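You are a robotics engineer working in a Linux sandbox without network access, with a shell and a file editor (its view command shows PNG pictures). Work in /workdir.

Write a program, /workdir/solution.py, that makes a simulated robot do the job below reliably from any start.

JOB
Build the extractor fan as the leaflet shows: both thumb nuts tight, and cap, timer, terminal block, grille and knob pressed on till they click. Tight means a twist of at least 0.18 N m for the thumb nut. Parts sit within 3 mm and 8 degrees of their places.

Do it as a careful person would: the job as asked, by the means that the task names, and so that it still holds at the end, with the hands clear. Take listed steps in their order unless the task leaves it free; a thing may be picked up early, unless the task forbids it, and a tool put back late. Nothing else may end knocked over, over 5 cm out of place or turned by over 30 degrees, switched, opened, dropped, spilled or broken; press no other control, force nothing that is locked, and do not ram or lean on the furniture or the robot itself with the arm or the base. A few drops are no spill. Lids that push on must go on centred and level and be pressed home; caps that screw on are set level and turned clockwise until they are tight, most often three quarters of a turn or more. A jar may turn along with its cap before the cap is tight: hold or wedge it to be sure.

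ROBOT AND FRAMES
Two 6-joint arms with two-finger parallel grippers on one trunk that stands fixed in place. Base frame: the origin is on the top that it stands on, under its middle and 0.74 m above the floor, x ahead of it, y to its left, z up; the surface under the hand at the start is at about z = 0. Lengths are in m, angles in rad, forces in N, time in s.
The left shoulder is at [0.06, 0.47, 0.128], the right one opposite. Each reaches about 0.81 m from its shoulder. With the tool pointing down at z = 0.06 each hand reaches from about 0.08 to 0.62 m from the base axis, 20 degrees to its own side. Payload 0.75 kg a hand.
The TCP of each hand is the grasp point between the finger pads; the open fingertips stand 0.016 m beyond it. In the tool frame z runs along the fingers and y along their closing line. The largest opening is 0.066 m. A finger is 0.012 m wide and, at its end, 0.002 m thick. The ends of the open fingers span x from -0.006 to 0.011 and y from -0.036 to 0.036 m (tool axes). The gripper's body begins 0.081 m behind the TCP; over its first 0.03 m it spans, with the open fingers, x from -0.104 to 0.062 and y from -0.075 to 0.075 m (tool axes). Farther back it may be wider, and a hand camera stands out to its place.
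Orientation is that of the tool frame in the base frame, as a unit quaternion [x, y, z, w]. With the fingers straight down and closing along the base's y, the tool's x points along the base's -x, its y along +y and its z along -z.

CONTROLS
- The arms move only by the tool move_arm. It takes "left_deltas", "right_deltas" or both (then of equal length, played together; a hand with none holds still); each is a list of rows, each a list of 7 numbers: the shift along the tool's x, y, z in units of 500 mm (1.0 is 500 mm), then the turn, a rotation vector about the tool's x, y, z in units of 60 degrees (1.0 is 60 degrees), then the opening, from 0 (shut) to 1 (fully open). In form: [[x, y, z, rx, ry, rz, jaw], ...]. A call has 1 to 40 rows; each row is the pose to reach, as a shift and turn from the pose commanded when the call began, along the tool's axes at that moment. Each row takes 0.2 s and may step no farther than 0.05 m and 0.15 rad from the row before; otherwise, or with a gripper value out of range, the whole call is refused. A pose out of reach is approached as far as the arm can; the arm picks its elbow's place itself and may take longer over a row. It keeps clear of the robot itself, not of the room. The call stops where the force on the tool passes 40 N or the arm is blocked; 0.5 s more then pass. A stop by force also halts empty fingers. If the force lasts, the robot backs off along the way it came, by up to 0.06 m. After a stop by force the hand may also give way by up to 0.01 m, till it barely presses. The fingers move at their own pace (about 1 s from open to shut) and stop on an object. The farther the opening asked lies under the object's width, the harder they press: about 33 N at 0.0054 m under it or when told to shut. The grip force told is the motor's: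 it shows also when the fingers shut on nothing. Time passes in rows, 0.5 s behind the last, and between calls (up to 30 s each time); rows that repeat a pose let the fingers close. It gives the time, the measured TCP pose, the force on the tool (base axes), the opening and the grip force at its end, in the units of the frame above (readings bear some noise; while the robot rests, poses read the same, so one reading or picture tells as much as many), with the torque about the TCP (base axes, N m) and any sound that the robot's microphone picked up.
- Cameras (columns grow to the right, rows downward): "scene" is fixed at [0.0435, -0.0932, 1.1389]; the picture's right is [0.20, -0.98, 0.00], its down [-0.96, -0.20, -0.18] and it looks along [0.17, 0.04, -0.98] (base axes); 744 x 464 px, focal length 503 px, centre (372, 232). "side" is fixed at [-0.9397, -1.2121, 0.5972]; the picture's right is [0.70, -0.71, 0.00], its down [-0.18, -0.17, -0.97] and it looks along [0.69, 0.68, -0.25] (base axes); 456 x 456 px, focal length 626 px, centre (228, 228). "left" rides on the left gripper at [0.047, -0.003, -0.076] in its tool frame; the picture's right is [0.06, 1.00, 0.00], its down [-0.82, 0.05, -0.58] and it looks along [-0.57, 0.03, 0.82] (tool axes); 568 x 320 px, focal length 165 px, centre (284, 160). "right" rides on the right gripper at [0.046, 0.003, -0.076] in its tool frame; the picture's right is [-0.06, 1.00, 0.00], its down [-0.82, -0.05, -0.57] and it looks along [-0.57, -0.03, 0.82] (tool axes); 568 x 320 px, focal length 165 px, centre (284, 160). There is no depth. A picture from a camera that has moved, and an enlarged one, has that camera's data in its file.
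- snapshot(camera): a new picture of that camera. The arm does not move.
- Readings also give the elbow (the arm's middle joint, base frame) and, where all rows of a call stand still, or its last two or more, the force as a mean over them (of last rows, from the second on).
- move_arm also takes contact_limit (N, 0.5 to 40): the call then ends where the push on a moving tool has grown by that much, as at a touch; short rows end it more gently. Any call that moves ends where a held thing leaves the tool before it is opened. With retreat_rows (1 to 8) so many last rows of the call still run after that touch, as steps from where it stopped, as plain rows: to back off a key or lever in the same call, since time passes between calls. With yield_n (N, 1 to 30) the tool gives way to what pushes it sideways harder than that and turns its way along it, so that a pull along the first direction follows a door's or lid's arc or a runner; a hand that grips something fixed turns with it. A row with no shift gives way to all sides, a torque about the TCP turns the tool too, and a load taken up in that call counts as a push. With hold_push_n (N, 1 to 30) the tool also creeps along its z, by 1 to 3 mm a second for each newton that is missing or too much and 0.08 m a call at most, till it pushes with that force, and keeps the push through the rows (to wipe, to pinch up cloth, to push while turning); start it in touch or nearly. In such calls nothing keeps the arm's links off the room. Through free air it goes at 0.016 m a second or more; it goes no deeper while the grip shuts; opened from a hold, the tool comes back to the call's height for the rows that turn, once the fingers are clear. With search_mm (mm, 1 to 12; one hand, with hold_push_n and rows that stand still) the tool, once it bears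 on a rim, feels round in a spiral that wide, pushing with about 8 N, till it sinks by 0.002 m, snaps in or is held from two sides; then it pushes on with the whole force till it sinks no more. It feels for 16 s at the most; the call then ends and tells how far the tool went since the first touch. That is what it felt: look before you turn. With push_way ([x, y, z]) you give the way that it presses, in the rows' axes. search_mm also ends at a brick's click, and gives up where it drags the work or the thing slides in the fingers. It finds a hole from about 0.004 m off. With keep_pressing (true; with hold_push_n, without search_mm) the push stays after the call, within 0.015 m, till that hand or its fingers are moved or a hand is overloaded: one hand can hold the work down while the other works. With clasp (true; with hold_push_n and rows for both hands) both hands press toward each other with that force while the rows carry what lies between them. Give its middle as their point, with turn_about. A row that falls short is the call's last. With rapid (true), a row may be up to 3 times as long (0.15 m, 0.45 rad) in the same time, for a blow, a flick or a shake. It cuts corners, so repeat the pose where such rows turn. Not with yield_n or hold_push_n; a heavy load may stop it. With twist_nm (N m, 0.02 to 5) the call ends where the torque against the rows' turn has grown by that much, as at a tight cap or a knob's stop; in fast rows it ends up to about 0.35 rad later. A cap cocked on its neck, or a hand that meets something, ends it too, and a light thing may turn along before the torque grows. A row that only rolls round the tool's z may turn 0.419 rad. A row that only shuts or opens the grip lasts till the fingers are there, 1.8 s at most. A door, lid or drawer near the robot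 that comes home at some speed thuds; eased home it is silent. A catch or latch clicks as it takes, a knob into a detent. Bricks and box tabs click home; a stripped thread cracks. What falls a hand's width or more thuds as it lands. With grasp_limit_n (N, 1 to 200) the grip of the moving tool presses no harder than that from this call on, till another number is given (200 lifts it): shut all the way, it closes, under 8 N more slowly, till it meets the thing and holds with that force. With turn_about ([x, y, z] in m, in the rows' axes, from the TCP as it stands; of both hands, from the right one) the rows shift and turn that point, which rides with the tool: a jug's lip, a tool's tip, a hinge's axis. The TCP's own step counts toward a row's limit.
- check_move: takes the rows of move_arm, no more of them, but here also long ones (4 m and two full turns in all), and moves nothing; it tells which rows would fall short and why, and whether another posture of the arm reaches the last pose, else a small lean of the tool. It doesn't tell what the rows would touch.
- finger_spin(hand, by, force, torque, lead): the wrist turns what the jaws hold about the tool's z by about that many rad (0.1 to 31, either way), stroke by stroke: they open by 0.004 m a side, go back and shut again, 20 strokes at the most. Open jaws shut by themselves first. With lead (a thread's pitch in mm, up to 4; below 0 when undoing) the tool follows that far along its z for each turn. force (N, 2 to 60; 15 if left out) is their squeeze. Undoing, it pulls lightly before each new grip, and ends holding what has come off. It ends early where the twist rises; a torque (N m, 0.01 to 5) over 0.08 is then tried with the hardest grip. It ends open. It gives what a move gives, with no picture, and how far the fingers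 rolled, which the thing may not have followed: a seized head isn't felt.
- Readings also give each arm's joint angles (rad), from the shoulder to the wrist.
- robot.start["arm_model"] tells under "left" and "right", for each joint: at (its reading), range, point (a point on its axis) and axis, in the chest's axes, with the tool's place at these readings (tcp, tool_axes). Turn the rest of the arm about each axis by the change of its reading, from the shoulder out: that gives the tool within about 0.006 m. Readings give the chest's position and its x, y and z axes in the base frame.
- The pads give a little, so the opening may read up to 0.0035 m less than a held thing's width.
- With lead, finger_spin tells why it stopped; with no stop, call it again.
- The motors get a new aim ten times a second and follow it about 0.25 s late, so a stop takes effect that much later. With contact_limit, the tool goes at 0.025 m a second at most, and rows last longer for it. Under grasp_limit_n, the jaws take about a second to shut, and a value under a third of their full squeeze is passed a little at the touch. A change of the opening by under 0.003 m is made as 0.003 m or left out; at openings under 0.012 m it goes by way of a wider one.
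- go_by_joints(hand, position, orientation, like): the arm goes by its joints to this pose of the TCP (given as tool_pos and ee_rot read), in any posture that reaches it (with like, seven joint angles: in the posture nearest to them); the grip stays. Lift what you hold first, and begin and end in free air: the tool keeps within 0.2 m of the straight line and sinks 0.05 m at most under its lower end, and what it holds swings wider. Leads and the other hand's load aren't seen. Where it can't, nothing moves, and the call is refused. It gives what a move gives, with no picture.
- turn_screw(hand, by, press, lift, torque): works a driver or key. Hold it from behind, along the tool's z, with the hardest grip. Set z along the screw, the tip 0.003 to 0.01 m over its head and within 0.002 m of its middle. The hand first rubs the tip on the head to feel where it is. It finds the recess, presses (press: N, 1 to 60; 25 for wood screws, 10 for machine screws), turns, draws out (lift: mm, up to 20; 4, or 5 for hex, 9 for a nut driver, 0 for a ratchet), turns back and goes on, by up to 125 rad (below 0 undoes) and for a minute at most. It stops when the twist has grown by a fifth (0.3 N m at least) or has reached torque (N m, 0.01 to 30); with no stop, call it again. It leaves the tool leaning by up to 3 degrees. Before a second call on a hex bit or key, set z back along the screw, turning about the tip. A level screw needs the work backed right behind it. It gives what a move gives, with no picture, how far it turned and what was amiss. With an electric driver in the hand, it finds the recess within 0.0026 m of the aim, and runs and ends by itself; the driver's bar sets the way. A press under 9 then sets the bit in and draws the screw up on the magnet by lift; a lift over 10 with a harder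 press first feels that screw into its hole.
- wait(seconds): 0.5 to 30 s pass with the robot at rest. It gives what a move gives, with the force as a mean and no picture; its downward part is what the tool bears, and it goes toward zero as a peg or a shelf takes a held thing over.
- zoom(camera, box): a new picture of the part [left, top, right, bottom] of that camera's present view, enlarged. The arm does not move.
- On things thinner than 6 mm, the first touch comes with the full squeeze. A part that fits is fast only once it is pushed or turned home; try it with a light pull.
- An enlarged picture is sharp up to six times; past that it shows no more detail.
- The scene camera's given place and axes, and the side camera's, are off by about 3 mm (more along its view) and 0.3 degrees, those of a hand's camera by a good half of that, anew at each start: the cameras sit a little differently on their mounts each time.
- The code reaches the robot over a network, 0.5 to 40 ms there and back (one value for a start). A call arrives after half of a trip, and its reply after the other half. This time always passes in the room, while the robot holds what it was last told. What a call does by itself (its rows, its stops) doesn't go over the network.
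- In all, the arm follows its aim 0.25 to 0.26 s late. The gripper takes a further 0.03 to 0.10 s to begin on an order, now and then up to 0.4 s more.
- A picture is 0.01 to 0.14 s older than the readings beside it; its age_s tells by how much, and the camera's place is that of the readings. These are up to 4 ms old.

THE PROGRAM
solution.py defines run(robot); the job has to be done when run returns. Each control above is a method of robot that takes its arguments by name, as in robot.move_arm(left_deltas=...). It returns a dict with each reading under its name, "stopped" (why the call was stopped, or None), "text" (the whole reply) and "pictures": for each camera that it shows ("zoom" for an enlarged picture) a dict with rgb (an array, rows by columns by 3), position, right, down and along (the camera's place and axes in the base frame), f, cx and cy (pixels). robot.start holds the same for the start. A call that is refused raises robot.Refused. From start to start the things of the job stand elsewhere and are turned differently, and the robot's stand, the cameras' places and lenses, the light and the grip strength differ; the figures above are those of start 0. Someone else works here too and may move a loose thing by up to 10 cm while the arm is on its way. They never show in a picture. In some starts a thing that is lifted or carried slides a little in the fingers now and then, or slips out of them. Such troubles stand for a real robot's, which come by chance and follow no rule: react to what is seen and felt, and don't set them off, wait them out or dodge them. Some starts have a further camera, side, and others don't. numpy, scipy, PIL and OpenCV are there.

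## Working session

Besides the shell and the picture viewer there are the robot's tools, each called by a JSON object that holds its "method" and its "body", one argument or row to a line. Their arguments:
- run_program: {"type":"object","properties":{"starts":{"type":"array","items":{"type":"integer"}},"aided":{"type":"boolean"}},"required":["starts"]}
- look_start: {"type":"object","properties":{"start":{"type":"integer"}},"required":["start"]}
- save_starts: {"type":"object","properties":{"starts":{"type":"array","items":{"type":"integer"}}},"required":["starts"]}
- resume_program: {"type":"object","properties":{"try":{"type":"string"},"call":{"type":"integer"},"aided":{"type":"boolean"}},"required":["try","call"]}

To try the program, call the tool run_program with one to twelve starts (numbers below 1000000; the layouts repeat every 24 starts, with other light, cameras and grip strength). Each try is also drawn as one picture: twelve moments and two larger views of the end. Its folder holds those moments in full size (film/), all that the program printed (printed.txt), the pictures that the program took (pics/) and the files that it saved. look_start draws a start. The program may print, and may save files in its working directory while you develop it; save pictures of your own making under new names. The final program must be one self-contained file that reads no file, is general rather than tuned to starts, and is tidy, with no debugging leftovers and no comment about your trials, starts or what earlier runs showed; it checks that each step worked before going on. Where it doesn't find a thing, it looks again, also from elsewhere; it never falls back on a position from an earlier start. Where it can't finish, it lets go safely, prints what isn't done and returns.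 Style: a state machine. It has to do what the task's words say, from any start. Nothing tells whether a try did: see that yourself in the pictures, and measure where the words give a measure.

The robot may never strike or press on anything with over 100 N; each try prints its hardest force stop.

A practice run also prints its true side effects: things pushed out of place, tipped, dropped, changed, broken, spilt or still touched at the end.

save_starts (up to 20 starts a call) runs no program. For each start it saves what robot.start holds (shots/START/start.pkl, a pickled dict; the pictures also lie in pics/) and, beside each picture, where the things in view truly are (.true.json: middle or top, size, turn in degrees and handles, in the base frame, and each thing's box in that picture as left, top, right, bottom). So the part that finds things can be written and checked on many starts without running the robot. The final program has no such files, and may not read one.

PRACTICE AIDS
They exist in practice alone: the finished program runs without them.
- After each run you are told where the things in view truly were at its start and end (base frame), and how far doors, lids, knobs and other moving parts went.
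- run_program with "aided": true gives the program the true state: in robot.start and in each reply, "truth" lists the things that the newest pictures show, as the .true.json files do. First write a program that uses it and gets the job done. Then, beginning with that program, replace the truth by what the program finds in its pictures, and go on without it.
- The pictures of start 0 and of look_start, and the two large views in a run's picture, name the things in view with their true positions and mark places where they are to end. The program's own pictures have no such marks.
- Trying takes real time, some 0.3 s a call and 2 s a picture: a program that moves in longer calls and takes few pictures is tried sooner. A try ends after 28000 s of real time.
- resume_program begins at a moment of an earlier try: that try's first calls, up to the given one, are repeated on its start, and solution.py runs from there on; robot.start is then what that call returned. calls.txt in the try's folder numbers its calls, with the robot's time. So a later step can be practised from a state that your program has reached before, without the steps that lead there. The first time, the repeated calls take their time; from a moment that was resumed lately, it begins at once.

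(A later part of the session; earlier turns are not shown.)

```bash
cd /workdir && cat src/e_parts.py
```

```text
# ---------------------------------------------------------------- what is known of the things

QUARTER_X, QUARTER_Y = turn([np.pi / 2, 0, 0]), turn([0, np.pi / 2, 0])


class Part:
    """A thing, and where it is: on the table, in a hand or on another part (sizes are given in mm).

    pinch, width: the point at which it is gripped, and how wide it is there.
    on, seat: the part that takes it, and its place on that part.
    entry: how far above its seat it meets its socket or shaft.
    short: how far above its seat the fingers let it go.
    sides: in how many turns about its height it looks alike (0: it is round)."""

    def __init__(self, name, shape, colour, size, pinch, width=None, on=None, seat=(0, 0, 0), entry=0, short=0,
                 sides=0, clicks=False, soft=False):
        self.name, self.shape, self.colour, self.size = name, shape, colour, np.array(size) * MM
        self.pinch, self.width = np.array(pinch) * MM, (width or size[0]) * MM
        self.on, self.seat, self.entry, self.short = on, np.array(seat) * MM, entry * MM, short * MM
        self.sides, self.clicks, self.soft = sides, clicks, soft
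        self.host, self.local = None, None
        self.fast = False       # it has clicked home, or is screwed tight
        self.upset = False      # it has been lost from sight, so it may have fallen over
        self.ruled_out = []     # places where it seemed to be, but was not

    @property
    def pose(self):
        return self.local if self.host is None else self.host.pose @ self.local

    @property
    def known(self):
        return self.local is not None and getattr(self.host, 'known', True)

    def put(self, pose, host=None):
        self.host, self.local = host, pose if host is None else inv(host.pose) @ pose

    def lose(self):
        self.host = self.local = None
        self.upset = True

    @property
    def middle(self):
        return apply(self.pose, self.size * UP / 2)

    def corners(self, margin=0., pose=None):
        signs = np.array(list(itertools.product((-1, 1), repeat=3)))
        return apply(self.pose if pose is None else pose, signs * (self.size / 2 + margin) + self.size * UP / 2)

    def footprint(self, margin):
        """Points all over the ground that it covers, in its own frame."""
        x, y = (np.linspace(-half, half, int(half / .005)) for half in self.size[:2] / 2 + margin)
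        return np.array(list(itertools.product(x, y, [0.])))

    def on_seat(self):
        """Whether it has entered its socket or shaft, if not all the way."""
        local = inv(self.on.pose) @ self.pose
        *aside, height = local[:3, 3] - self.seat
        turned = abs(wrapped(yaw_of(local) * self.sides)) / max(self.sides, 1)
        return norm(aside) < .0025 and max(tilt_of(local), turned) < 7 * DEG and height < self.entry

    def distances(self, points, limit):
        """How far these points are from the part, up to limit."""
        local = apply(inv(self.pose), points)
        near = (np.abs(local - self.size * UP / 2) < self.size / 2 + limit).all(1)
        distances = np.full(len(points), limit)
        if near.any():
            distances[near] = np.minimum(self.shape.distance(local[near]), limit)
        return distances

    def resting(self, spot, axes):
        """The pose in which it rests on this spot, turned as these axes tell."""
        middle = spot + np.abs(axes[2]) @ self.size / 2 * UP
        return frame(axes, middle - axes[:, 2] * self.size[2] / 2)

    def attitudes(self):
        """The turns in which to look for it, in a list for each face that it may rest on."""
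        if not self.sides:
            lying = [turn_z(yaw * DEG) @ QUARTER_X for yaw in range(0, 360, 20)]
            return [[np.eye(3)]] + [lying] * (self.upset and self.size[0] < .05)
        leans = [np.eye(3), QUARTER_X, QUARTER_Y] if self.sides == 2 else [np.eye(3)]
        step = 15 if self.sides == 2 else 5
        return [[turn_z(yaw * DEG) @ lean for yaw in range(0, 360 // self.sides, step)] for lean in leans]


def fan_parts():
    """The fan's parts, in the leaflet's order."""
    plate = Part('back plate', plate_shape(), (144, 140, 128), (200, 160, 80), (28.3, -1, 26), 3, sides=1)
    motor = Part('motor', motor_shape(), (210, 202, 180), (42, 42, 51), (0, 0, 16),
                 on=plate, seat=(*AXIS, 6), entry=7.1)
    impeller = Part('impeller', impeller_shape(), (63, 62, 58), (92, 92, 19), (0, 0, 11), 26,
                    on=motor, seat=(0, 0, 24), entry=27)
    cap = Part('cap', cap_shape(), (206, 72, 62), (20, 20, 14), (0, 0, 8.5),
               on=motor, seat=(0, 0, 42.5), entry=8.5, clicks=True)
    terminal = Part('terminal block', terminal_shape(), (220, 125, 50), (24, 16, 28), (0, 0, 19),
                    on=plate, seat=(66, -33, 6), entry=8.1, sides=2, clicks=True)
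    capacitor = Part('capacitor', capacitor_shape(), (220, 213, 193), (22, 22, 38), (0, 0, 26),
                     on=plate, seat=(66, -2, 6), entry=10.2)
    timer = Part('timer', timer_shape(), (75, 120, 189), (26, 40, 32), (0, 0, 21),
                 on=plate, seat=(66, 43, 6), entry=8.1, sides=2, clicks=True)
    hood = Part('hood', hood_shape(), (240, 235, 215), (200, 160, 85), (52, 0, 72.5), 35.5,
                on=plate, seat=(0, 0, 6), entry=15, sides=1)
    nuts = [Part('thumb nut', add_nut(Shape(.5)), (75, 73, 68), (27, 27, 15), (0, 0, 10),
                 on=plate, seat=(*stud, 68), entry=12, short=5.5) for stud in STUDS]
    pad = Part('filter pad', pad_shape(), (80, 107, 151), (58, 58, 17), (0, 0, 15.5),
               on=hood, seat=(*AXIS, 60.5), entry=8.5, short=5, soft=True)
    knob = Part('knob', knob_shape(), (75, 168, 148), (22, 22, 14), (0, 0, 8.5),
                on=hood, seat=(*KNOB_SHAFT, 76), entry=9, clicks=True)
    grille = Part('grille', grille_shape(), (225, 220, 200), (76, 76, 35.5), (0, 0, 29.5), 29,
                  on=hood, seat=(*AXIS, 62), entry=7, clicks=True)
    return [plate, motor, impeller, cap, terminal, capacitor, timer, hood, *nuts, pad, knob, grille]


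def trays():
    return [Part(name, tray_shape(length, colour), colour, (length, 250, 12), (0, 0, 4), sides=sides)
            for name, length, colour, sides in (('green tray', 250, (101, 144, 104), 4),
                                                ('blue tray', 290, (100, 140, 180), 1))]


def surroundings():
    """The robot's own feet and mast, and the far end of the table, where the leaflet leans."""
    shape = Shape().lathe([(48, 0), (48, 40), (32, 40), (32, 600), (0, 600)], DARK, outlined=False)
    for y in (-470, 470):
        shape.lathe([(105, 0), (105, 30), (75, 30), (75, 180), (0, 180)], DARK, 60, y, outlined=False)
    for step in range(6):
        shape.box(720 + 30 * step, 0, 400, 1200, 0, 45 * (step + 1), DARK, edges='')
    part = Part('surroundings', shape, DARK, (2000, 2000, 600), (0, 0, 0))
    part.put(np.eye(4))
    return part


# ---------------------------------------------------------------- finding things

TABLE = (200, 185, 150)
CELL = .002
FIELD = np.stack(np.meshgrid(np.arange(.03, .55, CELL), np.arange(-.42, .62, CELL), 0., indexing='ij'), -1)[:, :, 0]


def tone(rgb):
    """Brightness and two colour ratios, all as logarithms."""
    log = np.log(np.asarray(rgb, 'f4') + 15)
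    return np.stack([log.mean(-1), log[..., 0] - log[..., 1], log[..., 2] - log[..., 1]], -1)


def likeness(tones, colour):
    wanted = tone(colour)
    spread = .05 + .22 * norm(wanted[1:])
    return np.exp(-.5 * np.square((tones - wanted) / [.45, spread, spread]).sum(-1))


def tint_of(view):
    """What the light and the camera add to each tone, judged by the table's top."""
    tones = tone(view.rgb[::4, ::4]).reshape(-1, 3) - tone(TABLE)
    table = tones[(np.abs(tones) < [.45, .12, .15]).all(1)]
    return np.median(table, 0) if len(table) > 200 else np.zeros(3)


def colour_match(view, part, pose):
    """How like the part's colour the picture is where the part would show."""
    corners = view.project(apply(pose, part.shape.points[::7]))
    inside = corners.mean(0) + np.vstack([share * (corners - corners.mean(0)) for share in (.3, .5, .7)])
    return np.percentile(likeness(tone(view.sample(inside, .7)) - tint_of(view), part.colour), 75)


def likely_spots(view, part, ground, count):
    """Where on the ground the picture shows a patch of the part's size and colour: (score, spot)."""
    sizes = np.sort(part.size)[1:] if part.sides == 2 else part.size[:2]
    inner = min(sizes) / 2 - .003
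    outer = (norm(sizes) if part.sides else sizes[0]) / 2 + .003
    pixels = view.project(ground + (part.pinch[2] + .005) * UP)
    rgb = view.sample(pixels, .7)
    seen = view.shows(pixels.reshape(-1, 2)).reshape(rgb.shape[:2])
    alike = (likeness(tone(rgb) - view.tint, part.colour) * seen).astype('f4')
    disc = cv2.getStructuringElement(cv2.MORPH_ELLIPSE, (2 * int(inner / CELL) + 1,) * 2)
    fill = cv2.filter2D(alike, -1, disc / disc.sum(), borderType=cv2.BORDER_CONSTANT)
    steps = []
    for way in (turn_z(k * np.pi / 6)[:2, 0] / CELL for k in range(12)):
        a, b = (np.roll(rgb, np.round(way * radius).astype(int), (0, 1)) for radius in (inner, outer))
        step = np.abs(a - b).sum(-1) / ((a + b).sum(-1) / 2 + 180)
        steps.append(step / (step + .06))
    score, spots = fill * np.sort(steps, 0)[:7].mean(0) ** 2, []
    for _ in range(count):
        cell = np.unravel_index(score.argmax(), score.shape)
        spots.append((score[cell], ground[cell]))
        score[norm(FIELD - FIELD[cell], axis=2) < outer] = 0
    return [(score, spot) for score, spot in spots if score > max(.015, .25 * spots[0][0])]


def recognise(view, part, spot, reach, others=()):
    """Fits of the part within about reach of this spot, one for each face that it may rest on.

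    Returns a list of (score, pose), the best first."""
    pixels, fits = reach * view.focal / norm(view.pose[:3, 3] - spot), []
    for turns in part.attitudes():
        guesses = []
        for axes in turns:
            pose = part.resting(spot, axes)
            score, shift = best_shift(view, part.shape, pose, pixels, others)
            height = spot[2] + part.size[2] / 2
            pixel = view.project([*spot[:2], height])
            change = view.at_height(pixel + shift, height) - view.at_height(pixel, height)
            guesses.append((score, frame(axes, pose[:3, 3] + change)))
        tries = [fit([view], part.shape, pose, (.01, .01, .002, .002, .002, .2), (8, 6, 4, 3, 2.5, 2.5), others)
                 for _, pose in best_first(guesses)[:2 if part.sides == 2 else 4]]
        fits.append(best_first([(score, pose) for pose, score, _ in tries])[0])
    return best_first(fits)


def search(view, part, ground, others=()):
    """The places where the picture may show the part: (score, pose), the best first."""
    count, reach = (2, .06) if part.size[0] > .1 else (5, .008)
    found = []
    for patch, spot in likely_spots(view, part, ground, count):
        score, pose = recognise(view, part, spot, reach, others)[0]
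        found.append((score * np.sqrt(patch), pose))
    return best_first(found)


def best_first(results):
    return sorted(results, key=lambda result: -result[0])
```

```bash
cd /workdir && cat src/f_bench.py
```

```text
# ---------------------------------------------------------------- the bench: seeing and planning

HEADROOM = .025             # a hand and its load cross the table this far above the tallest thing
ELBOW_ROOM = .008           # nearer than this, a thing counts as in the way
ON_TABLE = (.005, .005, .002, .003, .003, .05)      # doubts about a pose: shifts and turns
IN_HAND = (.003, .003, .003, .006, .006, .03)
ASKEW = (.004, .004, .004, .05, .05, .05)
SEEN = .4                   # the least share of its edges by which a hand's camera knows a part
ALIKE = .1                  # the least likeness of its colour
# Where the hand looks at the back plate from, to calibrate itself: yaw, lean, height, distance.
CALIBRATION_VIEWS = ((0, 10, .2, .06), (55, 0, .17, .02), (130, 0, .16, .02), (55, 25, .16, .1),
                     (0, -20, .15, -.04), (-55, 20, .16, .09), (-130, 0, .16, .02), (-15, 30, .15, .12))
TIPPING_LEANS = (-40, -35, -30, 50, 55, 60)         # leans of a grip that can tip a part by a quarter turn
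STEEP = -.45                # the fingers point down at least this much
SPOTS = np.array(list(itertools.product(np.arange(.1, .47, .02), np.arange(-.3, .53, .02), [0.])))
RING = np.array([turn_z(k * np.pi / 24)[:, 0] for k in range(48)])
NO_LOAD = np.zeros((0, 3))


def bearing(vector):
    return np.arctan2(vector[1], vector[0])


def easiest_first(ways):
    return sorted(ways, key=lambda way: way[0])


def stands(part):
    return tilt_of(part.pose) < 30 * DEG


class Bench:
    """The arms and the things before them."""

    def __init__(self, robot):
        self.robot = robot
        self.arms = self.left, self.right = Arm(robot, 'left'), Arm(robot, 'right')
        self.parts, self.trays, self.fixed = fan_parts(), trays(), surroundings()
        self.plate, self.hood, self.nuts = self.parts[0], self.parts[7], self.parts[8:10]
        self.scene, self.scene_fix = View(robot.start['pictures']['scene']), np.eye(4)

    def things(self, *skip):
        return [p for p in self.parts + self.trays if p.known and p not in skip]

    def neighbours(self, part):
        """The shapes and poses of the parts that may hide some of this one."""
        return [(p.shape, p.pose) for p in self.things(part, *self.trays)
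                if norm(p.middle - part.middle) < (norm(p.size) + norm(part.size)) / 2 + .03]

    def floor_under(self, points, *skip):
        """These points, set on what lies there: the table, a tray, or the fan."""
        flat, eye = np.reshape(points, (-1, 3)) * [1, 1, 0], 50 * UP
        for part in self.things(*skip):
            if part in (self.plate, self.hood, *self.trays) or isinstance(part.host, Part):
                local = apply(inv(part.pose), flat) * [1, 1, 0]
                over = (np.abs(local) < part.size / 2).all(1)
                height = part.pose[2, 3] + eye[2] * (1 - part.shape.cast(eye, local[over] - eye)[0])
                flat[over, 2] = np.maximum(flat[over, 2], height)
        return flat.reshape(np.shape(points))

    def floor_of(self, part):
        """The spot that a part rests on."""
        if part in self.trays or part is self.plate:
            return part.middle * [1, 1, 0]
        heights = self.floor_under(part.middle + .008 * RING, part)[:, 2]
        return np.array([*part.middle[:2], np.median(heights)])

    def face_of(self, part):
        """The part by which this one is seen: the hood stands for the back plate that it covers."""
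        return self.hood if part is self.plate and self.hood.host is part else part

    def merge_into_hood(self, nut):
        """From now on see a tight nut as a mark of the hood: it shows better than the hood's white edges."""
        add_nut(self.hood.shape, *(nut.seat - self.hood.seat) / MM)
        nut.local = None

    def put_by_face(self, part, pose):
        face = self.face_of(part)
        part.put(pose if face is part else pose @ inv(face.local), part.host)

    # -- seeing

    def scene_view(self):
        view = photograph(self.robot, 'scene', self.scene, FIELD[[0, 0, -1, -1], [0, -1, 0, -1]])
        view.pose = self.scene_fix @ view.told
        for hull in self.left.hulls() + self.right.hulls():
            view.cover(hull)
        return view

    def take_stock(self, view):
        """Check that each loose thing is still at its place, and look for those that are not."""
        loose = [self.hood, *self.trays] + sorted(self.parts[:7] + self.parts[8:], key=lambda p: -p.size[:2].prod())
        missing = [p for p in loose if p.host is None and not (p.known and self.still_there(view, p))]
        if self.plate in missing and self.plate.known:
            missing.remove(self.plate)
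            self.find(view, self.plate)
        for part in missing:
            part.local = None
        for part in self.things(*self.trays):
            view.cover(apply(part.pose, part.shape.points))
        for part in missing:
            if self.find(view, part) and part not in self.trays:
                view.cover(apply(self.face_of(part).pose, self.face_of(part).shape.points))

    def still_there(self, view, part):
        if part in self.trays:
            return True
        face = self.face_of(part)
        pose, score, _ = fit([view], face.shape, face.pose, ON_TABLE, (4, 3, 2.5), self.neighbours(face))
        return score > .42 and norm(between(face.pose, pose)[:2]) < .007

    def find(self, view, part):
        """Look for a part all over a picture; tells whether it seems to be there."""
        face, view.tint = self.face_of(part), tint_of(view)
        ground = FIELD + .002 * UP
        if part.size[0] < .1:
            ground[..., 2] = cv2.medianBlur(self.floor_under(FIELD)[..., 2].astype('f4'), 5)
        taken = part.ruled_out + [apply(nut.on.pose, nut.seat) for nut in self.nuts if nut.fast]
        for score, pose in search(view, face, ground):
            if score > .15 and all(norm((pose[:3, 3] - spot)[:2]) > .015 for spot in taken):
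                self.put_by_face(part, pose)
                part.put(part.resting(self.floor_of(part), part.pose[:3, :3]))
                return True
        return False

    def identify(self, views, part, guesses=()):
        """Fit a loose part to close views in each way that it may rest, also askew or on its seat.

        Returns the fits that differ, as (score, pose) with the best first, and all poses tried."""
        others = self.neighbours(part)
        guesses = [*guesses, *(pose for _, pose in recognise(views[-1], part, self.floor_of(part), .012, others))]
        tries = [(pose, ON_TABLE, 0) for pose in guesses] + [(part.pose, ASKEW, .12)]
        seat = part.on.pose @ upright(part.seat + part.entry / 3 * UP)
        if norm((seat - part.pose)[:2, 3]) < .02:
            tries.append((seat, ASKEW, 0))
        results, fits = [], []
        for guess, doubt, penalty in tries:
            pose, score, _ = fit(views, part.shape, guess, doubt, others=others)
            if colour_match(views[-1], part, pose) > ALIKE:
                results.append((score - penalty, pose))
        for score, pose in best_first(results):
            if all(np.abs(np.abs(pose[2, :3]) - np.abs(other[2, :3])).max() > .5 for _, other in fits):
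                fits.append((score, pose))
        return fits, guesses

    def measure(self, arm, part, doubt, view=None):
        """Refine a part's pose with a hand's camera; what is mounted on it follows."""
        face = self.face_of(part)
        view = view or arm.look(face.corners(.008))
        others, pose = self.neighbours(face), face.pose
        best = fit([view], face.shape, pose, doubt, others=others)
        if best[1] < .6:
            reach = .012 * view.focal / norm(view.pose[:3, 3] - face.middle)
            guess = shifted_in(view, pose, best_shift(view, face.shape, pose, reach, others)[1])
            second = fit([view], face.shape, guess, doubt, others=others, prior=pose)
            best = second if second[1] > best[1] + .05 else best
        if best[1] < SEEN:
            raise Trouble(f'the {face.name} is not where it was')
        self.put_by_face(part, best[0])

    def measure_load(self, arm, part):
        """See how a part sits in the fingers: it may have slid in them, or swung about the pads."""
        view = arm.look(part.corners(.014))
        pose, pads, closing = part.pose, apply(arm.pose, PADS), arm.pose[:3, 1]
        shape = part.shape
        if part.soft:
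            shape = Squashed(shape, closing @ pose[:3, :3], np.clip(arm.opening / part.width, .5, 1))
        swing = np.r_[np.cross(closing, pose[:3, 3] - pads), closing]
        slid = np.c_[np.diag(IN_HAND), .1 * swing]
        reach = .008 * view.focal / norm(view.pose[:3, 3] - pads)
        steady, score, _ = fit([view], shape, pose, IN_HAND)
        fits = [(score + .05, score, steady)]
        for sinkings in ((0,), (.008, .016, .024)):
            guesses = [raised(frame(turn(closing * angle), pads) @ frame(None, -pads) @ pose, -sinking)
                       for angle in np.arange(-4, 5) * .07 for sinking in sinkings]
            for _, shift, guess in best_first([(*best_shift(view, shape, g, reach), g) for g in guesses])[:3]:
                found, score, _ = fit([view], shape, shifted_in(view, guess, shift), slid, prior=guess)
                change = between(pose, found)
                fits.append((score - .8 * abs(change[3:] @ closing) - 5 * abs(change[2]), score, found))
            if best_first(fits)[0][0] > .55:
                break
        _, score, found = best_first(fits)[0]
        if score < SEEN:
            raise Trouble('it is not in the fingers as it was')
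        part.put(found, arm)

    def calibrate(self, arm, doubt):
        """Look at the back plate from all round, to learn where the hand truly is."""
        plate, rough, sightings = self.plate, self.plate.pose, []
        ahead, arm.flaws = bearing(rough[:3, 3] - arm.shoulder), 0 * arm.flaws
        for yaw, lean, height, back in CALIBRATION_VIEWS:
            yaw = ahead + yaw * DEG
            point = rough[:3, 3] + height * UP - back * turn_z(yaw)[:, 0]
            poses = [tool_pose(point - pull * turn_z(ahead)[:, 0], yaw, lean * DEG) for pull in np.arange(0, .2, .02)]
            arm.travel(next((pose for pose in poses if arm.reaches(raised(pose, .02), .05)), poses[-1]))
            view, pose = arm.look(plate.corners(.01)), plate.pose
            if len(sightings) < 3:
                guesses = [moved(pose, np.array([0, 0, rise, 0, 0, spin]))
                           for rise in (-.012, 0, .012) for spin in np.arange(-2, 3) * .05]
                _, shift, pose = max(((*best_shift(view, plate.shape, guess, 30 if sightings else 50), guess)
                                      for guess in guesses), key=lambda result: result[0])
                pose = shifted_in(view, pose, shift)
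            pose, score, covariance = fit([view], plate.shape, pose, [.02] * 3 + [.1] * 3, (8, 6, 4, 2.5, 2.5))
            if score > .42:
                weight = inv(np.linalg.cholesky(covariance + np.diag(np.repeat([.0003, .0025], 3) ** 2)))
                sightings.append((view.joints, inv(view.pose) @ pose, weight))
                pose, misfits = arm.calibrate(sightings, rough, doubt)
                plate.put(pose)
        if len(sightings) < 5 or misfits.max() > 6:
            raise Trouble(f'the {arm.side} hand could not calibrate itself on the back plate')

    def correct_scene(self, seen_at):
        """Set the scene camera right by the back plate, which it saw at seen_at and whose true pose is known now."""
        view, plate = self.scene_view(), self.plate
        pose, score, _ = fit([view], plate.shape, seen_at, (.02, .02, .015, .001, .001, .02), (6, 4, 3, 2.5, 2.5))
        if score < .3 or norm(view.project(pose[:3, 3]) - view.project(seen_at[:3, 3])) > 4:
            raise Trouble('it has been moved')
        self.scene_fix = plate.pose @ inv(pose) @ self.scene_fix
        for part in self.things(plate):
            part.local = None

    def top_is_marked(self, arm, part):
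        """Whether the block's face at its top bears the screws or dots of its true top."""
        view = arm.look(part.corners(.008))
        self.measure(arm, part, ON_TABLE, view)
        long_side = np.eye(3)[part.size[:2].argmax()]
        line = np.linspace(-.4, .4, 40)[:, None] * part.size * long_side + part.size * UP
        beside = .36 * part.size * np.cross(UP, long_side)
        middle, *sides = (tone(view.sample(view.project(apply(part.pose, line + k * beside)), 1.))
                          for k in (0, -1, 1))
        return (norm((middle - np.median(np.vstack(sides), 0))[:, 1:], axis=1) > .3).mean() > .15

    # -- planning

    def crowding(self, points, *skip):
        """How close these points come to things; infinite where they touch."""
        distances = np.array([np.minimum(points[:, 2], ELBOW_ROOM)] + [
            part.distances(points, ELBOW_ROOM) for part in [self.fixed, *self.things(*skip)]])
        return np.square(1 - distances / ELBOW_ROOM).sum() if distances.min() > .0007 else np.inf

    def cruising(self, pose, load=NO_LOAD):
        """The pose raised until the hand and its load (points in the tool's frame) pass over everything."""
        tops = [p.pose[2, 3] + p.size[2] for p in self.things() if not isinstance(p.host, Arm)]
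        lowest = (np.vstack([hand_points(FULL_OPENING), load]) @ pose[2, :3]).min() + pose[2, 3]
        return raised(pose, max(max([.08, *tops]) + HEADROOM - lowest, 0))

    def cost(self, arm, pose, opening, *skip, load=NO_LOAD, margin=.15):
        """How awkward a pose of the hand is; infinite where it can't be had."""
        strain = arm.strain(pose, margin)
        if strain == np.inf or not arm.reaches(self.cruising(pose, load), margin):
            return np.inf
        return strain + self.crowding(apply(pose, hand_points(round(opening, 3))), *skip)

    def building_site(self):
        """A free place for the back plate, with the hood's box toward the robot."""
        plate, wanted = self.plate, np.array([.275, .095, 0])
        offsets = itertools.product(np.arange(-4, 5) * .01, np.arange(-5, 6) * .01, [0])
        for offset in sorted(offsets, key=norm):
            pose = upright(wanted + offset, np.pi)
            studs = [self.cruising(hand_at(apply(pose, nut.seat))) for nut in self.nuts]
            if (all(self.left.reaches(raised(stud, .01), .1) for stud in studs)
                    and self.crowding(apply(pose, plate.footprint(.01) + .009 * UP), plate) == 0):
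                return pose
        raise Trouble('there is no room for it')

    def viewpoint(self, arm, point, distance, yaws=np.arange(0, 360, 30) * DEG, leans=(0, 25, 45)):
        """The cost and the pose of the easiest view of a point."""
        poses = [hand_at(point, yaw, lean * DEG) @ frame(None, (-.015, 0, -distance))
                 for yaw in yaws for lean in leans]
        return easiest_first([(self.cost(arm, pose, FULL_OPENING), pose) for pose in poses])[0]

    def grips(self, arm, part, leans):
        """The ways to take a part: (cost, tool pose in the part's frame, opening), the easiest first."""
        pose, ways = part.pose, []
        point = apply(pose, part.pinch)
        if not stands(part):
            point = apply(pose, min(part.pinch[2], part.size[2] / 2 + .002) * UP)
            point[2] = max(point[2], self.floor_of(part)[2] + .0115)
        if part.sides:
            flat = [k for k in range(1 if part.sides == 1 else 3) if abs(pose[2, k]) < .5]
            closings = [(bearing(pose[:3, k]) + side * np.pi / 2, part.size[k] if k else part.width)
                        for k in flat for side in (1, -1)]
        elif stands(part):
            closings = [(yaw * DEG, part.width) for yaw in range(0, 360, 15)]
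        else:
            closings = [(bearing(side * pose[:3, 2]), part.width) for side in (1, -1)]
        for (yaw, width), lean in itertools.product(closings, leans):
            tool = hand_at(point, yaw, lean * DEG)
            if arm.drawn_in(self.cruising(tool, apply(inv(tool), part.corners())), .15) is None:
                continue
            for gap, penalty in ((.006, 0), (.003, 3)):
                opening = min(width + 2 * gap, FULL_OPENING)
                cost = self.cost(arm, tool, opening) + penalty
                if cost < np.inf:
                    ways.append((cost, inv(pose) @ tool, opening))
                    break
        return easiest_first(ways)

    def easiest_seat(self, arm, part, grip, opening, margin=.15):
        """The cost and the pose, on the part that takes it, of the easiest way round to mount a part."""
        step, load = 360 // part.sides if part.sides else 15, part.corners(pose=inv(grip))
        seats = [upright(part.seat, yaw * DEG) for yaw in range(0, 360, step)]
        return easiest_first([(self.cost(arm, part.on.pose @ seat @ grip, opening, part, load=load, margin=margin), seat)
                              for seat in seats])[0]

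    def way_to_seat(self, part, arms):
        """The easiest way to take a standing part straight to its seat: (arm, grip, opening) or None."""
        lean_sets = [[0]] if part in self.nuts else [[0], [20, -20, 25, -25, 30, -30]]
        for leans, arm in itertools.product(lean_sets, arms):
            ways, seat_costs = [], {}
            for cost, grip, opening in self.grips(arm, part, leans):
                kind = grip.tobytes() if part.sides else round(grip[2, 0], 2)
                if kind not in seat_costs:
                    seat_costs[kind] = self.easiest_seat(arm, part, grip, opening)[0]
                ways.append((cost + seat_costs[kind], grip, opening))
            if ways and easiest_first(ways)[0][0] < np.inf:
                return arm, *easiest_first(ways)[0][1:]
        return None

    def leads_on(self, part, pose):
        """Whether the left hand could mount the part from this pose, or at least stand it up."""
        before = part.pose
        part.put(pose)
        if stands(part):
            good = self.way_to_seat(part, [self.left]) is not None
        else:
            good = any(cost < 9 and grip[2, 2] < STEEP for cost, grip, _ in self.grips(self.left, part, TIPPING_LEANS))
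        part.put(before)
        return good

    def free_spots(self, part):
        """Places on the table or a tray, handy for the left arm, with room for a part."""
        radius = norm(np.sort(part.size)[1:]) / 2 if part.sides or not stands(part) else part.size[0] / 2
        around = np.vstack([RING * r for r in np.arange(radius + .02, 0, -.008)]) + .009 * UP
        span = norm((SPOTS - self.left.shoulder)[:, :2], axis=1)
        floors = self.floor_under(SPOTS[(span > .27) & (span < .53), None] + (radius + .012) * RING[::6], part)
        level = floors[(np.ptp(floors[..., 2], axis=1) < MM) & (floors[:, 0, 2] < .005)].mean(1)
        return [spot for spot in level if self.crowding(around + spot, part) < 1]

    def way_to_spot(self, arm, part, attitudes, leans):
        """The easiest way to set a part down in one of these attitudes, so that it can go on from there.

        Returns (arm, grip, opening, pose) or None."""
        grips = [way for way in self.grips(arm, part, leans)
                 if any((axes @ way[1][:3, 2])[2] < STEEP for axes in attitudes)][:4]
        ways = []
        for spot, axes in itertools.product(self.free_spots(part) if grips else [], attitudes):
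            pose, effort = part.resting(spot, axes), 2 * norm(spot - part.middle)
            ways += [(effort + cost + arm.strain(pose @ grip), grip, opening, pose)
                     for cost, grip, opening in grips if (pose @ grip)[2, 2] < STEEP]
        ways = [(least + self.cost(arm, pose @ grip, opening, part) - arm.strain(pose @ grip), grip, opening, pose)
                for least, grip, opening, pose in easiest_first(ways)[:1200] if least < np.inf]
        return next(((arm, grip, opening, pose) for cost, grip, opening, pose in easiest_first(ways)[:300]
                     if cost < np.inf and self.leads_on(part, pose)), None)
```

```bash
cd /workdir && cat src/g_job.py
```

```text
# ---------------------------------------------------------------- the job

PARKED = {'left': tool_pose([.36, .52, .2]), 'right': tool_pose([.36, -.47, .2])}
# Where the hands' cameras look for a part that the scene camera does not show.
LOOKOUTS = {'left': ((.3, .3), (.15, .25), (.35, .45), (.22, .08)), 'right': ((.28, -.15), (.12, -.15), (.25, 0))}
# Where a part is tried against its seat, in mm from where the seat is seen.
PROBES = ((0, 0), (0, 0), (.9, 0), (-.9, 0), (0, .9), (0, -.9), (1.2, 1.2), (-1.2, -1.2), (1.2, -1.2), (-1.2, 1.2))
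TIGHT = .26                 # N m: the twist that a nut is given, well over the least that will do
SOFT_SQUEEZE = 6            # N
PATIENCE = 70               # states spent on one part before the job is given up


class Job(Bench):
    """The state machine: each state is a method that returns the next state."""

    def __init__(self, robot):
        super().__init__(robot)
        self.todo, self.calibrated = list(self.parts), []
        self.arm = self.eye = self.left                     # the arm at work, and the one whose camera guides it
        self.grip = self.opening = self.spot = None         # how the part is taken, and where it is set down
        self.taken_from = self.held_at = self.held_width = None
        self.steps = self.presses = self.strokes = 0        # what has been spent on the present part

    @property
    def part(self):
        return self.todo[0]

    def other(self, arm):
        return self.right if arm is self.left else self.left

    def run(self, state):
        while state:
            self.steps += 1
            try:
                state = state() if self.steps <= PATIENCE else self.give_up()
            except (Trouble, self.robot.Refused) as trouble:
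                print(f'{self.part.name if self.todo else "parking"}: {trouble}')
                state = self.recover if self.todo else self.finish

    # -- handling

    def load_of(self, arm):
        return self.part.corners(pose=self.part.local) if self.todo and self.part.host is arm else NO_LOAD

    def fly(self, arm, pose):
        """Go up, across and down."""
        load = self.load_of(arm)
        aloft = arm.drawn_in(self.cruising(arm.pose, load), .01)
        aloft = arm.pose if aloft is None else aloft
        if arm.astray:
            arm.travel(aloft, pace=.015)
            arm.regain_aim()
        way = [aloft, self.cruising(pose, load), pose]
        arm.travel(*[b for a, b in zip([arm.pose] + way, way) if np.abs(a - b).max() > .002] or [pose])

    def park(self, *arms):
        for arm in arms:
            if np.abs(arm.pose - PARKED[arm.side]).max() > .05:
                self.fly(arm, PARKED[arm.side])

    def engage(self, arm):
        """Put this arm to work, and the other out of its way."""
        self.arm = self.eye = arm
        self.park(self.other(arm))
        return arm

    def take_up(self, arm, part, tool, opening):
        """Come down over a part, look once more, grip it and lift it a little."""
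        grip, above = inv(part.pose) @ tool, max(.04, part.size[2] - part.pinch[2] + .01)
        arm.jaw = opening
        self.fly(arm, raised(tool, above))
        self.measure(arm, part, ON_TABLE)
        if norm((part.pose @ grip - tool)[:3, 3]) > .004:
            arm.travel(raised(part.pose @ grip, above))
        arm.settle(part.pose @ grip, MM)
        arm.grip(0, SOFT_SQUEEZE if part.soft else 200)
        if not -.003 < opening - arm.opening < .02 + .01 * part.soft or arm.opening < .001:
            raise Trouble('the fingers did not close on it')
        self.taken_from, self.held_at, self.held_width = part.pose, apply(grip, PADS), arm.opening
        part.put(part.pose, arm)
        arm.travel(raised(arm.pose, .028), pace=.01)
        self.check_load(arm, part)

    def check_load(self, arm, part):
        self.measure_load(arm, part)
        if norm(apply(part.local, self.held_at) - PADS) > .008:
            raise Trouble('it has slid in the fingers')

    def carry_over(self, arm, part, pose):
        """Bring the held part high over this pose, and see how it has come through."""
        self.fly(arm, self.cruising(pose @ inv(part.local), self.load_of(arm)))
        self.check_load(arm, part)

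    def released(self, arm, part):
        """The opening that lets a part go."""
        return FULL_OPENING if part.soft else min(arm.opening + .01, FULL_OPENING)

    def let_go(self, arm, part):
        arm.relax()
        arm.grip(self.released(arm, part))
        arm.travel(raised(arm.pose, .045), pace=.01)

    def set_down(self, arm, part, pose):
        """From above, lower the held part to this pose: by sight if it shows in the fingers, else by touch."""
        arm.travel(raised(pose @ inv(part.local), .028))
        try:
            self.measure_load(arm, part)
        except Trouble:
            arm.lower_to_touch(.028)
        else:
            arm.settle(raised(pose @ inv(part.local), .002), .002)
            arm.push(max(part.pose[2, 3] - pose[2, 3], 0), 1.5)
        part.put(frame(pose[:3, :3], [*part.pose[:2, 3], pose[2, 3]]))
        self.let_go(arm, part)

    def put_back(self):
        """Return what is still held to where it was taken from, and open the hands."""
        arm, part = self.arm, self.part
        if part.host is arm:
            arm.take(self.robot.wait(seconds=1.))
            if arm.opening > max(.7 * self.held_width, .001):
                self.park(self.other(arm))
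                self.fly(arm, raised(self.taken_from @ inv(part.local), .028))
                self.set_down(arm, part, self.taken_from)
            else:
                part.lose()
        for arm in self.arms:
            if arm.jaw == 0:
                arm.relax()
                arm.grip(self.released(arm, part))

    # -- the states: getting ready

    def survey(self):
        """With the arms out of the way, see where everything is."""
        self.park(*self.arms)
        self.take_stock(self.scene_view())
        if self.plate.known and self.left not in self.calibrated:
            return self.learn_left
        if self.part is not self.plate and self.right not in self.calibrated:
            return self.learn_right
        if not self.part.known:
            return self.sweep
        return self.place_plate if self.part is self.plate else self.inspect

    def sweep(self):
        """Look for the part with the hands' cameras."""
        for arm in sorted(self.arms, key=lambda arm: len(arm.shunned)):
            self.engage(arm).jaw = FULL_OPENING
            for x, y in LOOKOUTS[arm.side]:
                cost, pose = self.viewpoint(arm, np.array([x, y, 0]), .17, leans=(0,))
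                if cost < np.inf:
                    self.fly(arm, pose)
                    if self.find(arm.look(), self.part):
                        return self.survey if self.part is self.plate else self.inspect
        self.part.ruled_out = []
        raise Trouble('it is not in sight')

    def learn_left(self):
        seen_at = self.plate.pose
        self.calibrate(self.engage(self.left), (.015, .015, 1e-5, 1e-5, 1e-5, .02))
        self.park(self.left)
        self.correct_scene(seen_at)
        self.calibrated.append(self.left)
        return self.survey

    def learn_right(self):
        self.calibrate(self.engage(self.right), [1e-5] * 6)
        self.calibrated.append(self.right)
        return self.survey

    def place_plate(self):
        """Bring the back plate to where both arms reach all of it."""
        arm, plate, goal = self.engage(self.left), self.plate, self.building_site()
        grips = [hand_at(plate.pinch, yaw * DEG) for yaw in (86, 266)]
        grip = min(grips, key=lambda g: max(abs(arm.joints_for(pose @ g)[5]) for pose in (plate.pose, goal)))
        self.take_up(arm, plate, plate.pose @ grip, .018)
        grip, start = inv(plate.local), upright(self.taken_from[:3, 3], yaw_of(plate.pose))
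        over = upright(goal[:3, 3], yaw_of(start))
        swing = (arm.joints_for(goal @ grip) - arm.joints_for(over @ grip))[5]
        swing += wrapped(yaw_of(goal) - yaw_of(over) - swing)
        way = [*np.linspace(start, over, 6), *(over @ upright((0, 0, 0), a) for a in np.linspace(0, swing, 19)[1:])]
        swept = np.vstack([apply(pose, plate.footprint(.003)) for pose in way])
        height = next((h for h in (.028, .05, .07) if self.crowding(swept + (h - .01) * UP, plate) < np.inf), .11)
        arm.travel(*[raised(pose, height) @ grip for pose in (start, over)], pace=.02)
        arm.travel(*[raised(pose, height) @ grip for pose in way[11::6]])
        self.set_down(arm, plate, goal)
        self.measure(arm, plate, ON_TABLE)
        return self.done

    # -- the states: fetching a part

    def inspect(self):
        """Take a close look at the part; where it could lie in two ways, look from a second side."""
        part, distance = self.part, .06 + self.part.size[0] / 2
        cost, pose, arm = easiest_first([(cost + 10 * (arm.sign * part.middle[1] > .1), pose, arm) for arm in self.arms
                                         for cost, pose in [self.viewpoint(arm, part.middle, distance)]])[0]
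        if cost == np.inf:
            raise Trouble('it is out of reach')
        self.engage(arm).jaw = FULL_OPENING
        self.fly(arm, pose)
        if part.fast or self.strokes:
            return self.check
        part.put(part.pose)
        views = [arm.look(part.corners(.025))]
        fits, guesses = self.identify(views, part)
        if len(fits) > 1 and fits[1][0] > fits[0][0] - .15:
            yaws = bearing(pose[:3, 1]) + np.array([-30, 0, 30, 150, 180, 210]) * DEG
            self.fly(arm, self.viewpoint(arm, part.middle, distance, yaws, (25, 45))[1])
            fits, _ = self.identify(views + [arm.look(part.corners(.025))], part, guesses)
        if not fits or fits[0][0] < SEEN:
            part.ruled_out.append(part.pose[:3, 3])
            part.lose()
            raise Trouble('it is not where it was seen')
        part.put(fits[0][1])
        if part.on_seat():
            return self.check
        return self.find_top if part.sides == 2 else self.plan

    def find_top(self):
        """Tell a block's top from its foot."""
        arm, part = self.arm, self.part
        flip = frame(np.diag([1, -1, -1]), part.size * UP)
        if not stands(part):
            ends = [(*self.viewpoint(arm, part.middle, .07, [bearing(-pose[:3, 2])], (20, 35)), pose)
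                    for pose in (part.pose, part.pose @ flip)]
            cost, tool, pose = easiest_first(ends)[0]
            part.put(pose)
            self.fly(arm, tool)
        if not self.top_is_marked(arm, part):
            part.put(part.pose @ flip)
        return self.plan

    def plan(self):
        """Choose the arm and the grip: straight to the seat if that can be, else by way of a free spot."""
        part = self.part
        way = stands(part) and self.way_to_seat(part, self.arms)
        if way:
            self.arm, self.grip, self.opening, self.spot = *way, None
            return self.pick
        as_it_is = [np.eye(3) if stands(part) else part.pose[:3, :3]]
        tipped = [QUARTER_X, QUARTER_Y, QUARTER_X.T, QUARTER_Y.T] if part.pose[2, 2] < -.5 else [np.eye(3)]
        choices = [(tipped, TIPPING_LEANS)] * (not stands(part)) + [(as_it_is, (0,)), (as_it_is, (25, -25, 40))]
        for (faces, leans), arm in itertools.product(choices, self.arms):
            attitudes = [turn_z(yaw * DEG) @ face for yaw in range(0, 360, 30) for face in faces]
            way = self.way_to_spot(arm, part, attitudes, leans)
            if way:
                self.arm, self.grip, self.opening, self.spot = way
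                return self.pick
        raise Trouble('there is no way to take it')

    def pick(self):
        self.take_up(self.engage(self.arm), self.part, self.part.pose @ self.grip, self.opening)
        return self.mount if self.spot is None else self.relay

    def relay(self):
        """Set the part down where it can be taken better."""
        self.carry_over(self.arm, self.part, self.spot)
        self.set_down(self.arm, self.part, self.spot)
        return self.inspect

    # -- the states: fitting a part

    def choose_seat(self):
        grip = raised(inv(self.part.local), .003)
        cost, seat = self.easiest_seat(self.arm, self.part, grip, self.released(self.arm, self.part), .02)
        if cost == np.inf:
            raise Trouble('it sits badly in the fingers')
        return seat

    def mount(self):
        """Bring the part over its seat and feel it in. The hood hides its seat from the hand that holds it."""
        arm, part = self.arm, self.part
        eye = self.eye = self.other(arm) if part is self.hood else arm
        if eye is not arm:
            eye.jaw = FULL_OPENING
            self.fly(eye, hand_at(self.plate.middle, eye.sign * np.pi / 2, 45 * DEG) @ frame(None, (-.03, 0, -.17)))
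            self.measure(eye, self.plate, ON_TABLE)
        self.carry_over(arm, part, part.on.pose @ self.choose_seat())
        self.measure(eye, self.plate, ON_TABLE)
        seat, arm.sounds = self.choose_seat(), ''
        for probe in PROBES:
            arm.travel(raised(part.on.pose @ seat @ inv(part.local), part.entry + .016), pace=.015)
            if eye is arm:
                self.measure(arm, self.plate, ON_TABLE)
                self.check_load(arm, part)
            else:
                self.measure(eye, part, ASKEW)
            goal = part.on.pose @ seat
            tool = moved(goal, np.r_[probe, 0, 0, 0, 0] * MM) @ inv(part.local)
            arm.settle(raised(tool, part.entry + .0025))
            arm.push(max(arm.pose[2, 3] - tool[2, 3] - part.entry + .002, 0), 2)
            height = part.pose[2, 3] - goal[2, 3]
            if height < part.entry - .0012:
                break
        else:
            raise Trouble('it does not go in')
        try:
            if height > part.short or not part.soft:
                arm.push(max(height - part.short, 0), 2)
            arm.push_to_click(24 * part.clicks)
        finally:
            part.put(part.pose, part.on)
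            part.fast = part.clicks and 'snap' in arm.sounds
        self.let_go(arm, part)
        return self.check

    def check(self):
        """See how the part sits, and what it still needs."""
        part = self.part
        if part is self.hood:
            part.put(part.pose)
        else:
            self.measure(self.eye, self.plate, ON_TABLE)
        self.measure(self.eye, part, ASKEW)
        part.put(part.pose, part.on)
        home = part.on_seat() and abs((part.local[:3, 3] - part.seat)[2]) < .0025
        if not (home and part.fast):
            if part in self.nuts and (self.strokes or part.on_seat()):
                return self.steady
            if part.clicks and part.on_seat() and self.presses < 2:
                return self.press
        if home or part.fast:
            part.put(part.on.pose @ upright([*part.local[:2, 3], part.seat[2]], yaw_of(part.local)), part.on)
            return self.done
        part.put(part.pose)
        self.presses = 0
        return self.plan

    def press(self):
        """Press the part home with the shut fingertips."""
        part = self.part
        poses = [tool_pose(apply(part.pose, part.size * UP), yaw * DEG, lean * DEG) @ frame(None, -TIP)
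                 for yaw in range(0, 360, 30) for lean in (0, 15)]
        _, pose, arm = easiest_first([(self.cost(arm, raised(pose, .004), 0.), pose, arm)
                                      for pose in poses for arm in self.arms])[0]
        self.engage(arm)
        self.presses += 1
        arm.jaw, arm.sounds = 0, ''
        self.fly(arm, raised(pose, .02))
        arm.settle(raised(pose, .003), MM)
        arm.push(.003 + max((part.local[:3, 3] - part.seat)[2], 0), 2)
        part.fast |= arm.push_to_click(28)
        arm.relax()
        arm.jaw = min(part.width + .01, FULL_OPENING)
        arm.travel(raised(arm.pose, .045), pace=.01)
        return self.check

    def steady(self):
        """With the other hand, hold the fan down, so that it cannot turn along with the nut."""
        stud, ways = self.part.middle, []
        if not self.screwing_poses(self.arm):
            self.engage(self.other(self.arm))
        helper = self.other(self.arm)
        spots = apply(self.hood.pose, list(itertools.product((-.08, -.04, 0, .02, .08), (-.06, -.03, .06), [.066])))
        for spot, yaw, lean in itertools.product(spots, range(0, 360, 30), (30, 45)):
            pose = tool_pose(spot, yaw * DEG, lean * DEG) @ frame(None, -TIP)
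            points = apply(pose, hand_points(0.)) - stud
            gap = (norm(points[:, :2], axis=1) - np.where(points[:, 2] > .06, .125, .055)).min()
            if gap > .015 and norm(spot - stud) > .1:
                ways.append((self.cost(helper, raised(pose, .008), 0.) - 20 * min(gap, .05), pose))
        cost, pose = easiest_first(ways)[0]
        if cost == np.inf or not self.screwing_poses(self.arm):
            raise Trouble('the hands cannot both reach the fan')
        self.arm.jaw, helper.jaw = self.part.width + .01, 0
        self.fly(self.arm, raised(self.screwing_poses(self.arm)[0], .045))
        self.fly(helper, raised(pose, .02))
        helper.settle(raised(pose, .003), .003)
        helper.push(.005, 6)
        return self.tighten

    def screwing_poses(self, arm):
        """The poses of the hand over the nut, first the one from which it can roll farthest clockwise."""
        poses = [tool_pose(apply(self.part.pose, self.part.pinch) + PADS[2] * UP, yaw * DEG) for yaw in range(0, 360, 10)]
        return sorted((pose for pose in poses if arm.reaches(pose, .1) and arm.reaches(raised(pose, .045))),
                      key=lambda pose: arm.sign * arm.joints_for(pose)[5])

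    def tighten(self):
        """Screw the nut down, stroke by stroke, until it takes the twist that is asked for."""
        arm, nut, idle, torques = self.arm, self.part, [], [0., 0.]
        axes = self.screwing_poses(arm)[0][:3, :3]
        for _ in range(14):
            arm.travel(frame(axes, apply(nut.pose, nut.pinch) + .045 * UP))
            self.measure(arm, self.plate, ON_TABLE)
            self.measure(arm, nut, ON_TABLE)
            if not arm.settle(frame(axes, apply(nut.pose, nut.pinch) + PADS[2] * UP)):
                continue
            arm.grip(0)
            if abs(arm.opening - nut.width) > .004:
                raise Trouble('the fingers did not close on it')
            self.strokes += 1
            loose = (nut.local[:3, 3] - nut.seat)[2] > .0022
            while arm.sign * arm.joints[5] < 2.7 and np.mean(torques[-2:]) < TIGHT:
                step = 1.9 if loose else np.clip(3.5 * (TIGHT - max(torques[-2:])), .12, 1)
                torque = arm.twist(min(step, 2.8 - arm.sign * arm.joints[5]))
                idle += [torque] * int(loose)
                torques.append(torque - np.median(idle or [.07]))
            nut.fast = bool(np.mean(torques[-2:]) >= TIGHT)
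            self.let_go(arm, nut)
            if nut.fast:
                return self.check
        raise Trouble('it does not get tight')

    # -- the states: going on, and ending

    def done(self):
        part = self.todo.pop(0)
        print(f'{part.name}: in place')
        if part in self.nuts:
            self.merge_into_hood(part)
        self.steps = self.presses = self.strokes = 0
        self.left.shunned, self.right.shunned = [], []
        return self.survey if self.todo else self.finish

    def recover(self):
        """After a setback, begin that step anew, in another posture if there is a choice."""
        self.eye.shunned.append(self.eye.joints)
        self.put_back()
        return self.survey

    def give_up(self):
        for step in (self.put_back, self.finish) if self.todo else ():
            with contextlib.suppress(Trouble, self.robot.Refused):
                step()
        print('Not done:', ', '.join(part.name for part in self.todo) or 'parking the arms')

    def finish(self):
        self.park(*self.arms)


def run(robot):
    job = Job(robot)
    job.run(job.survey)
```

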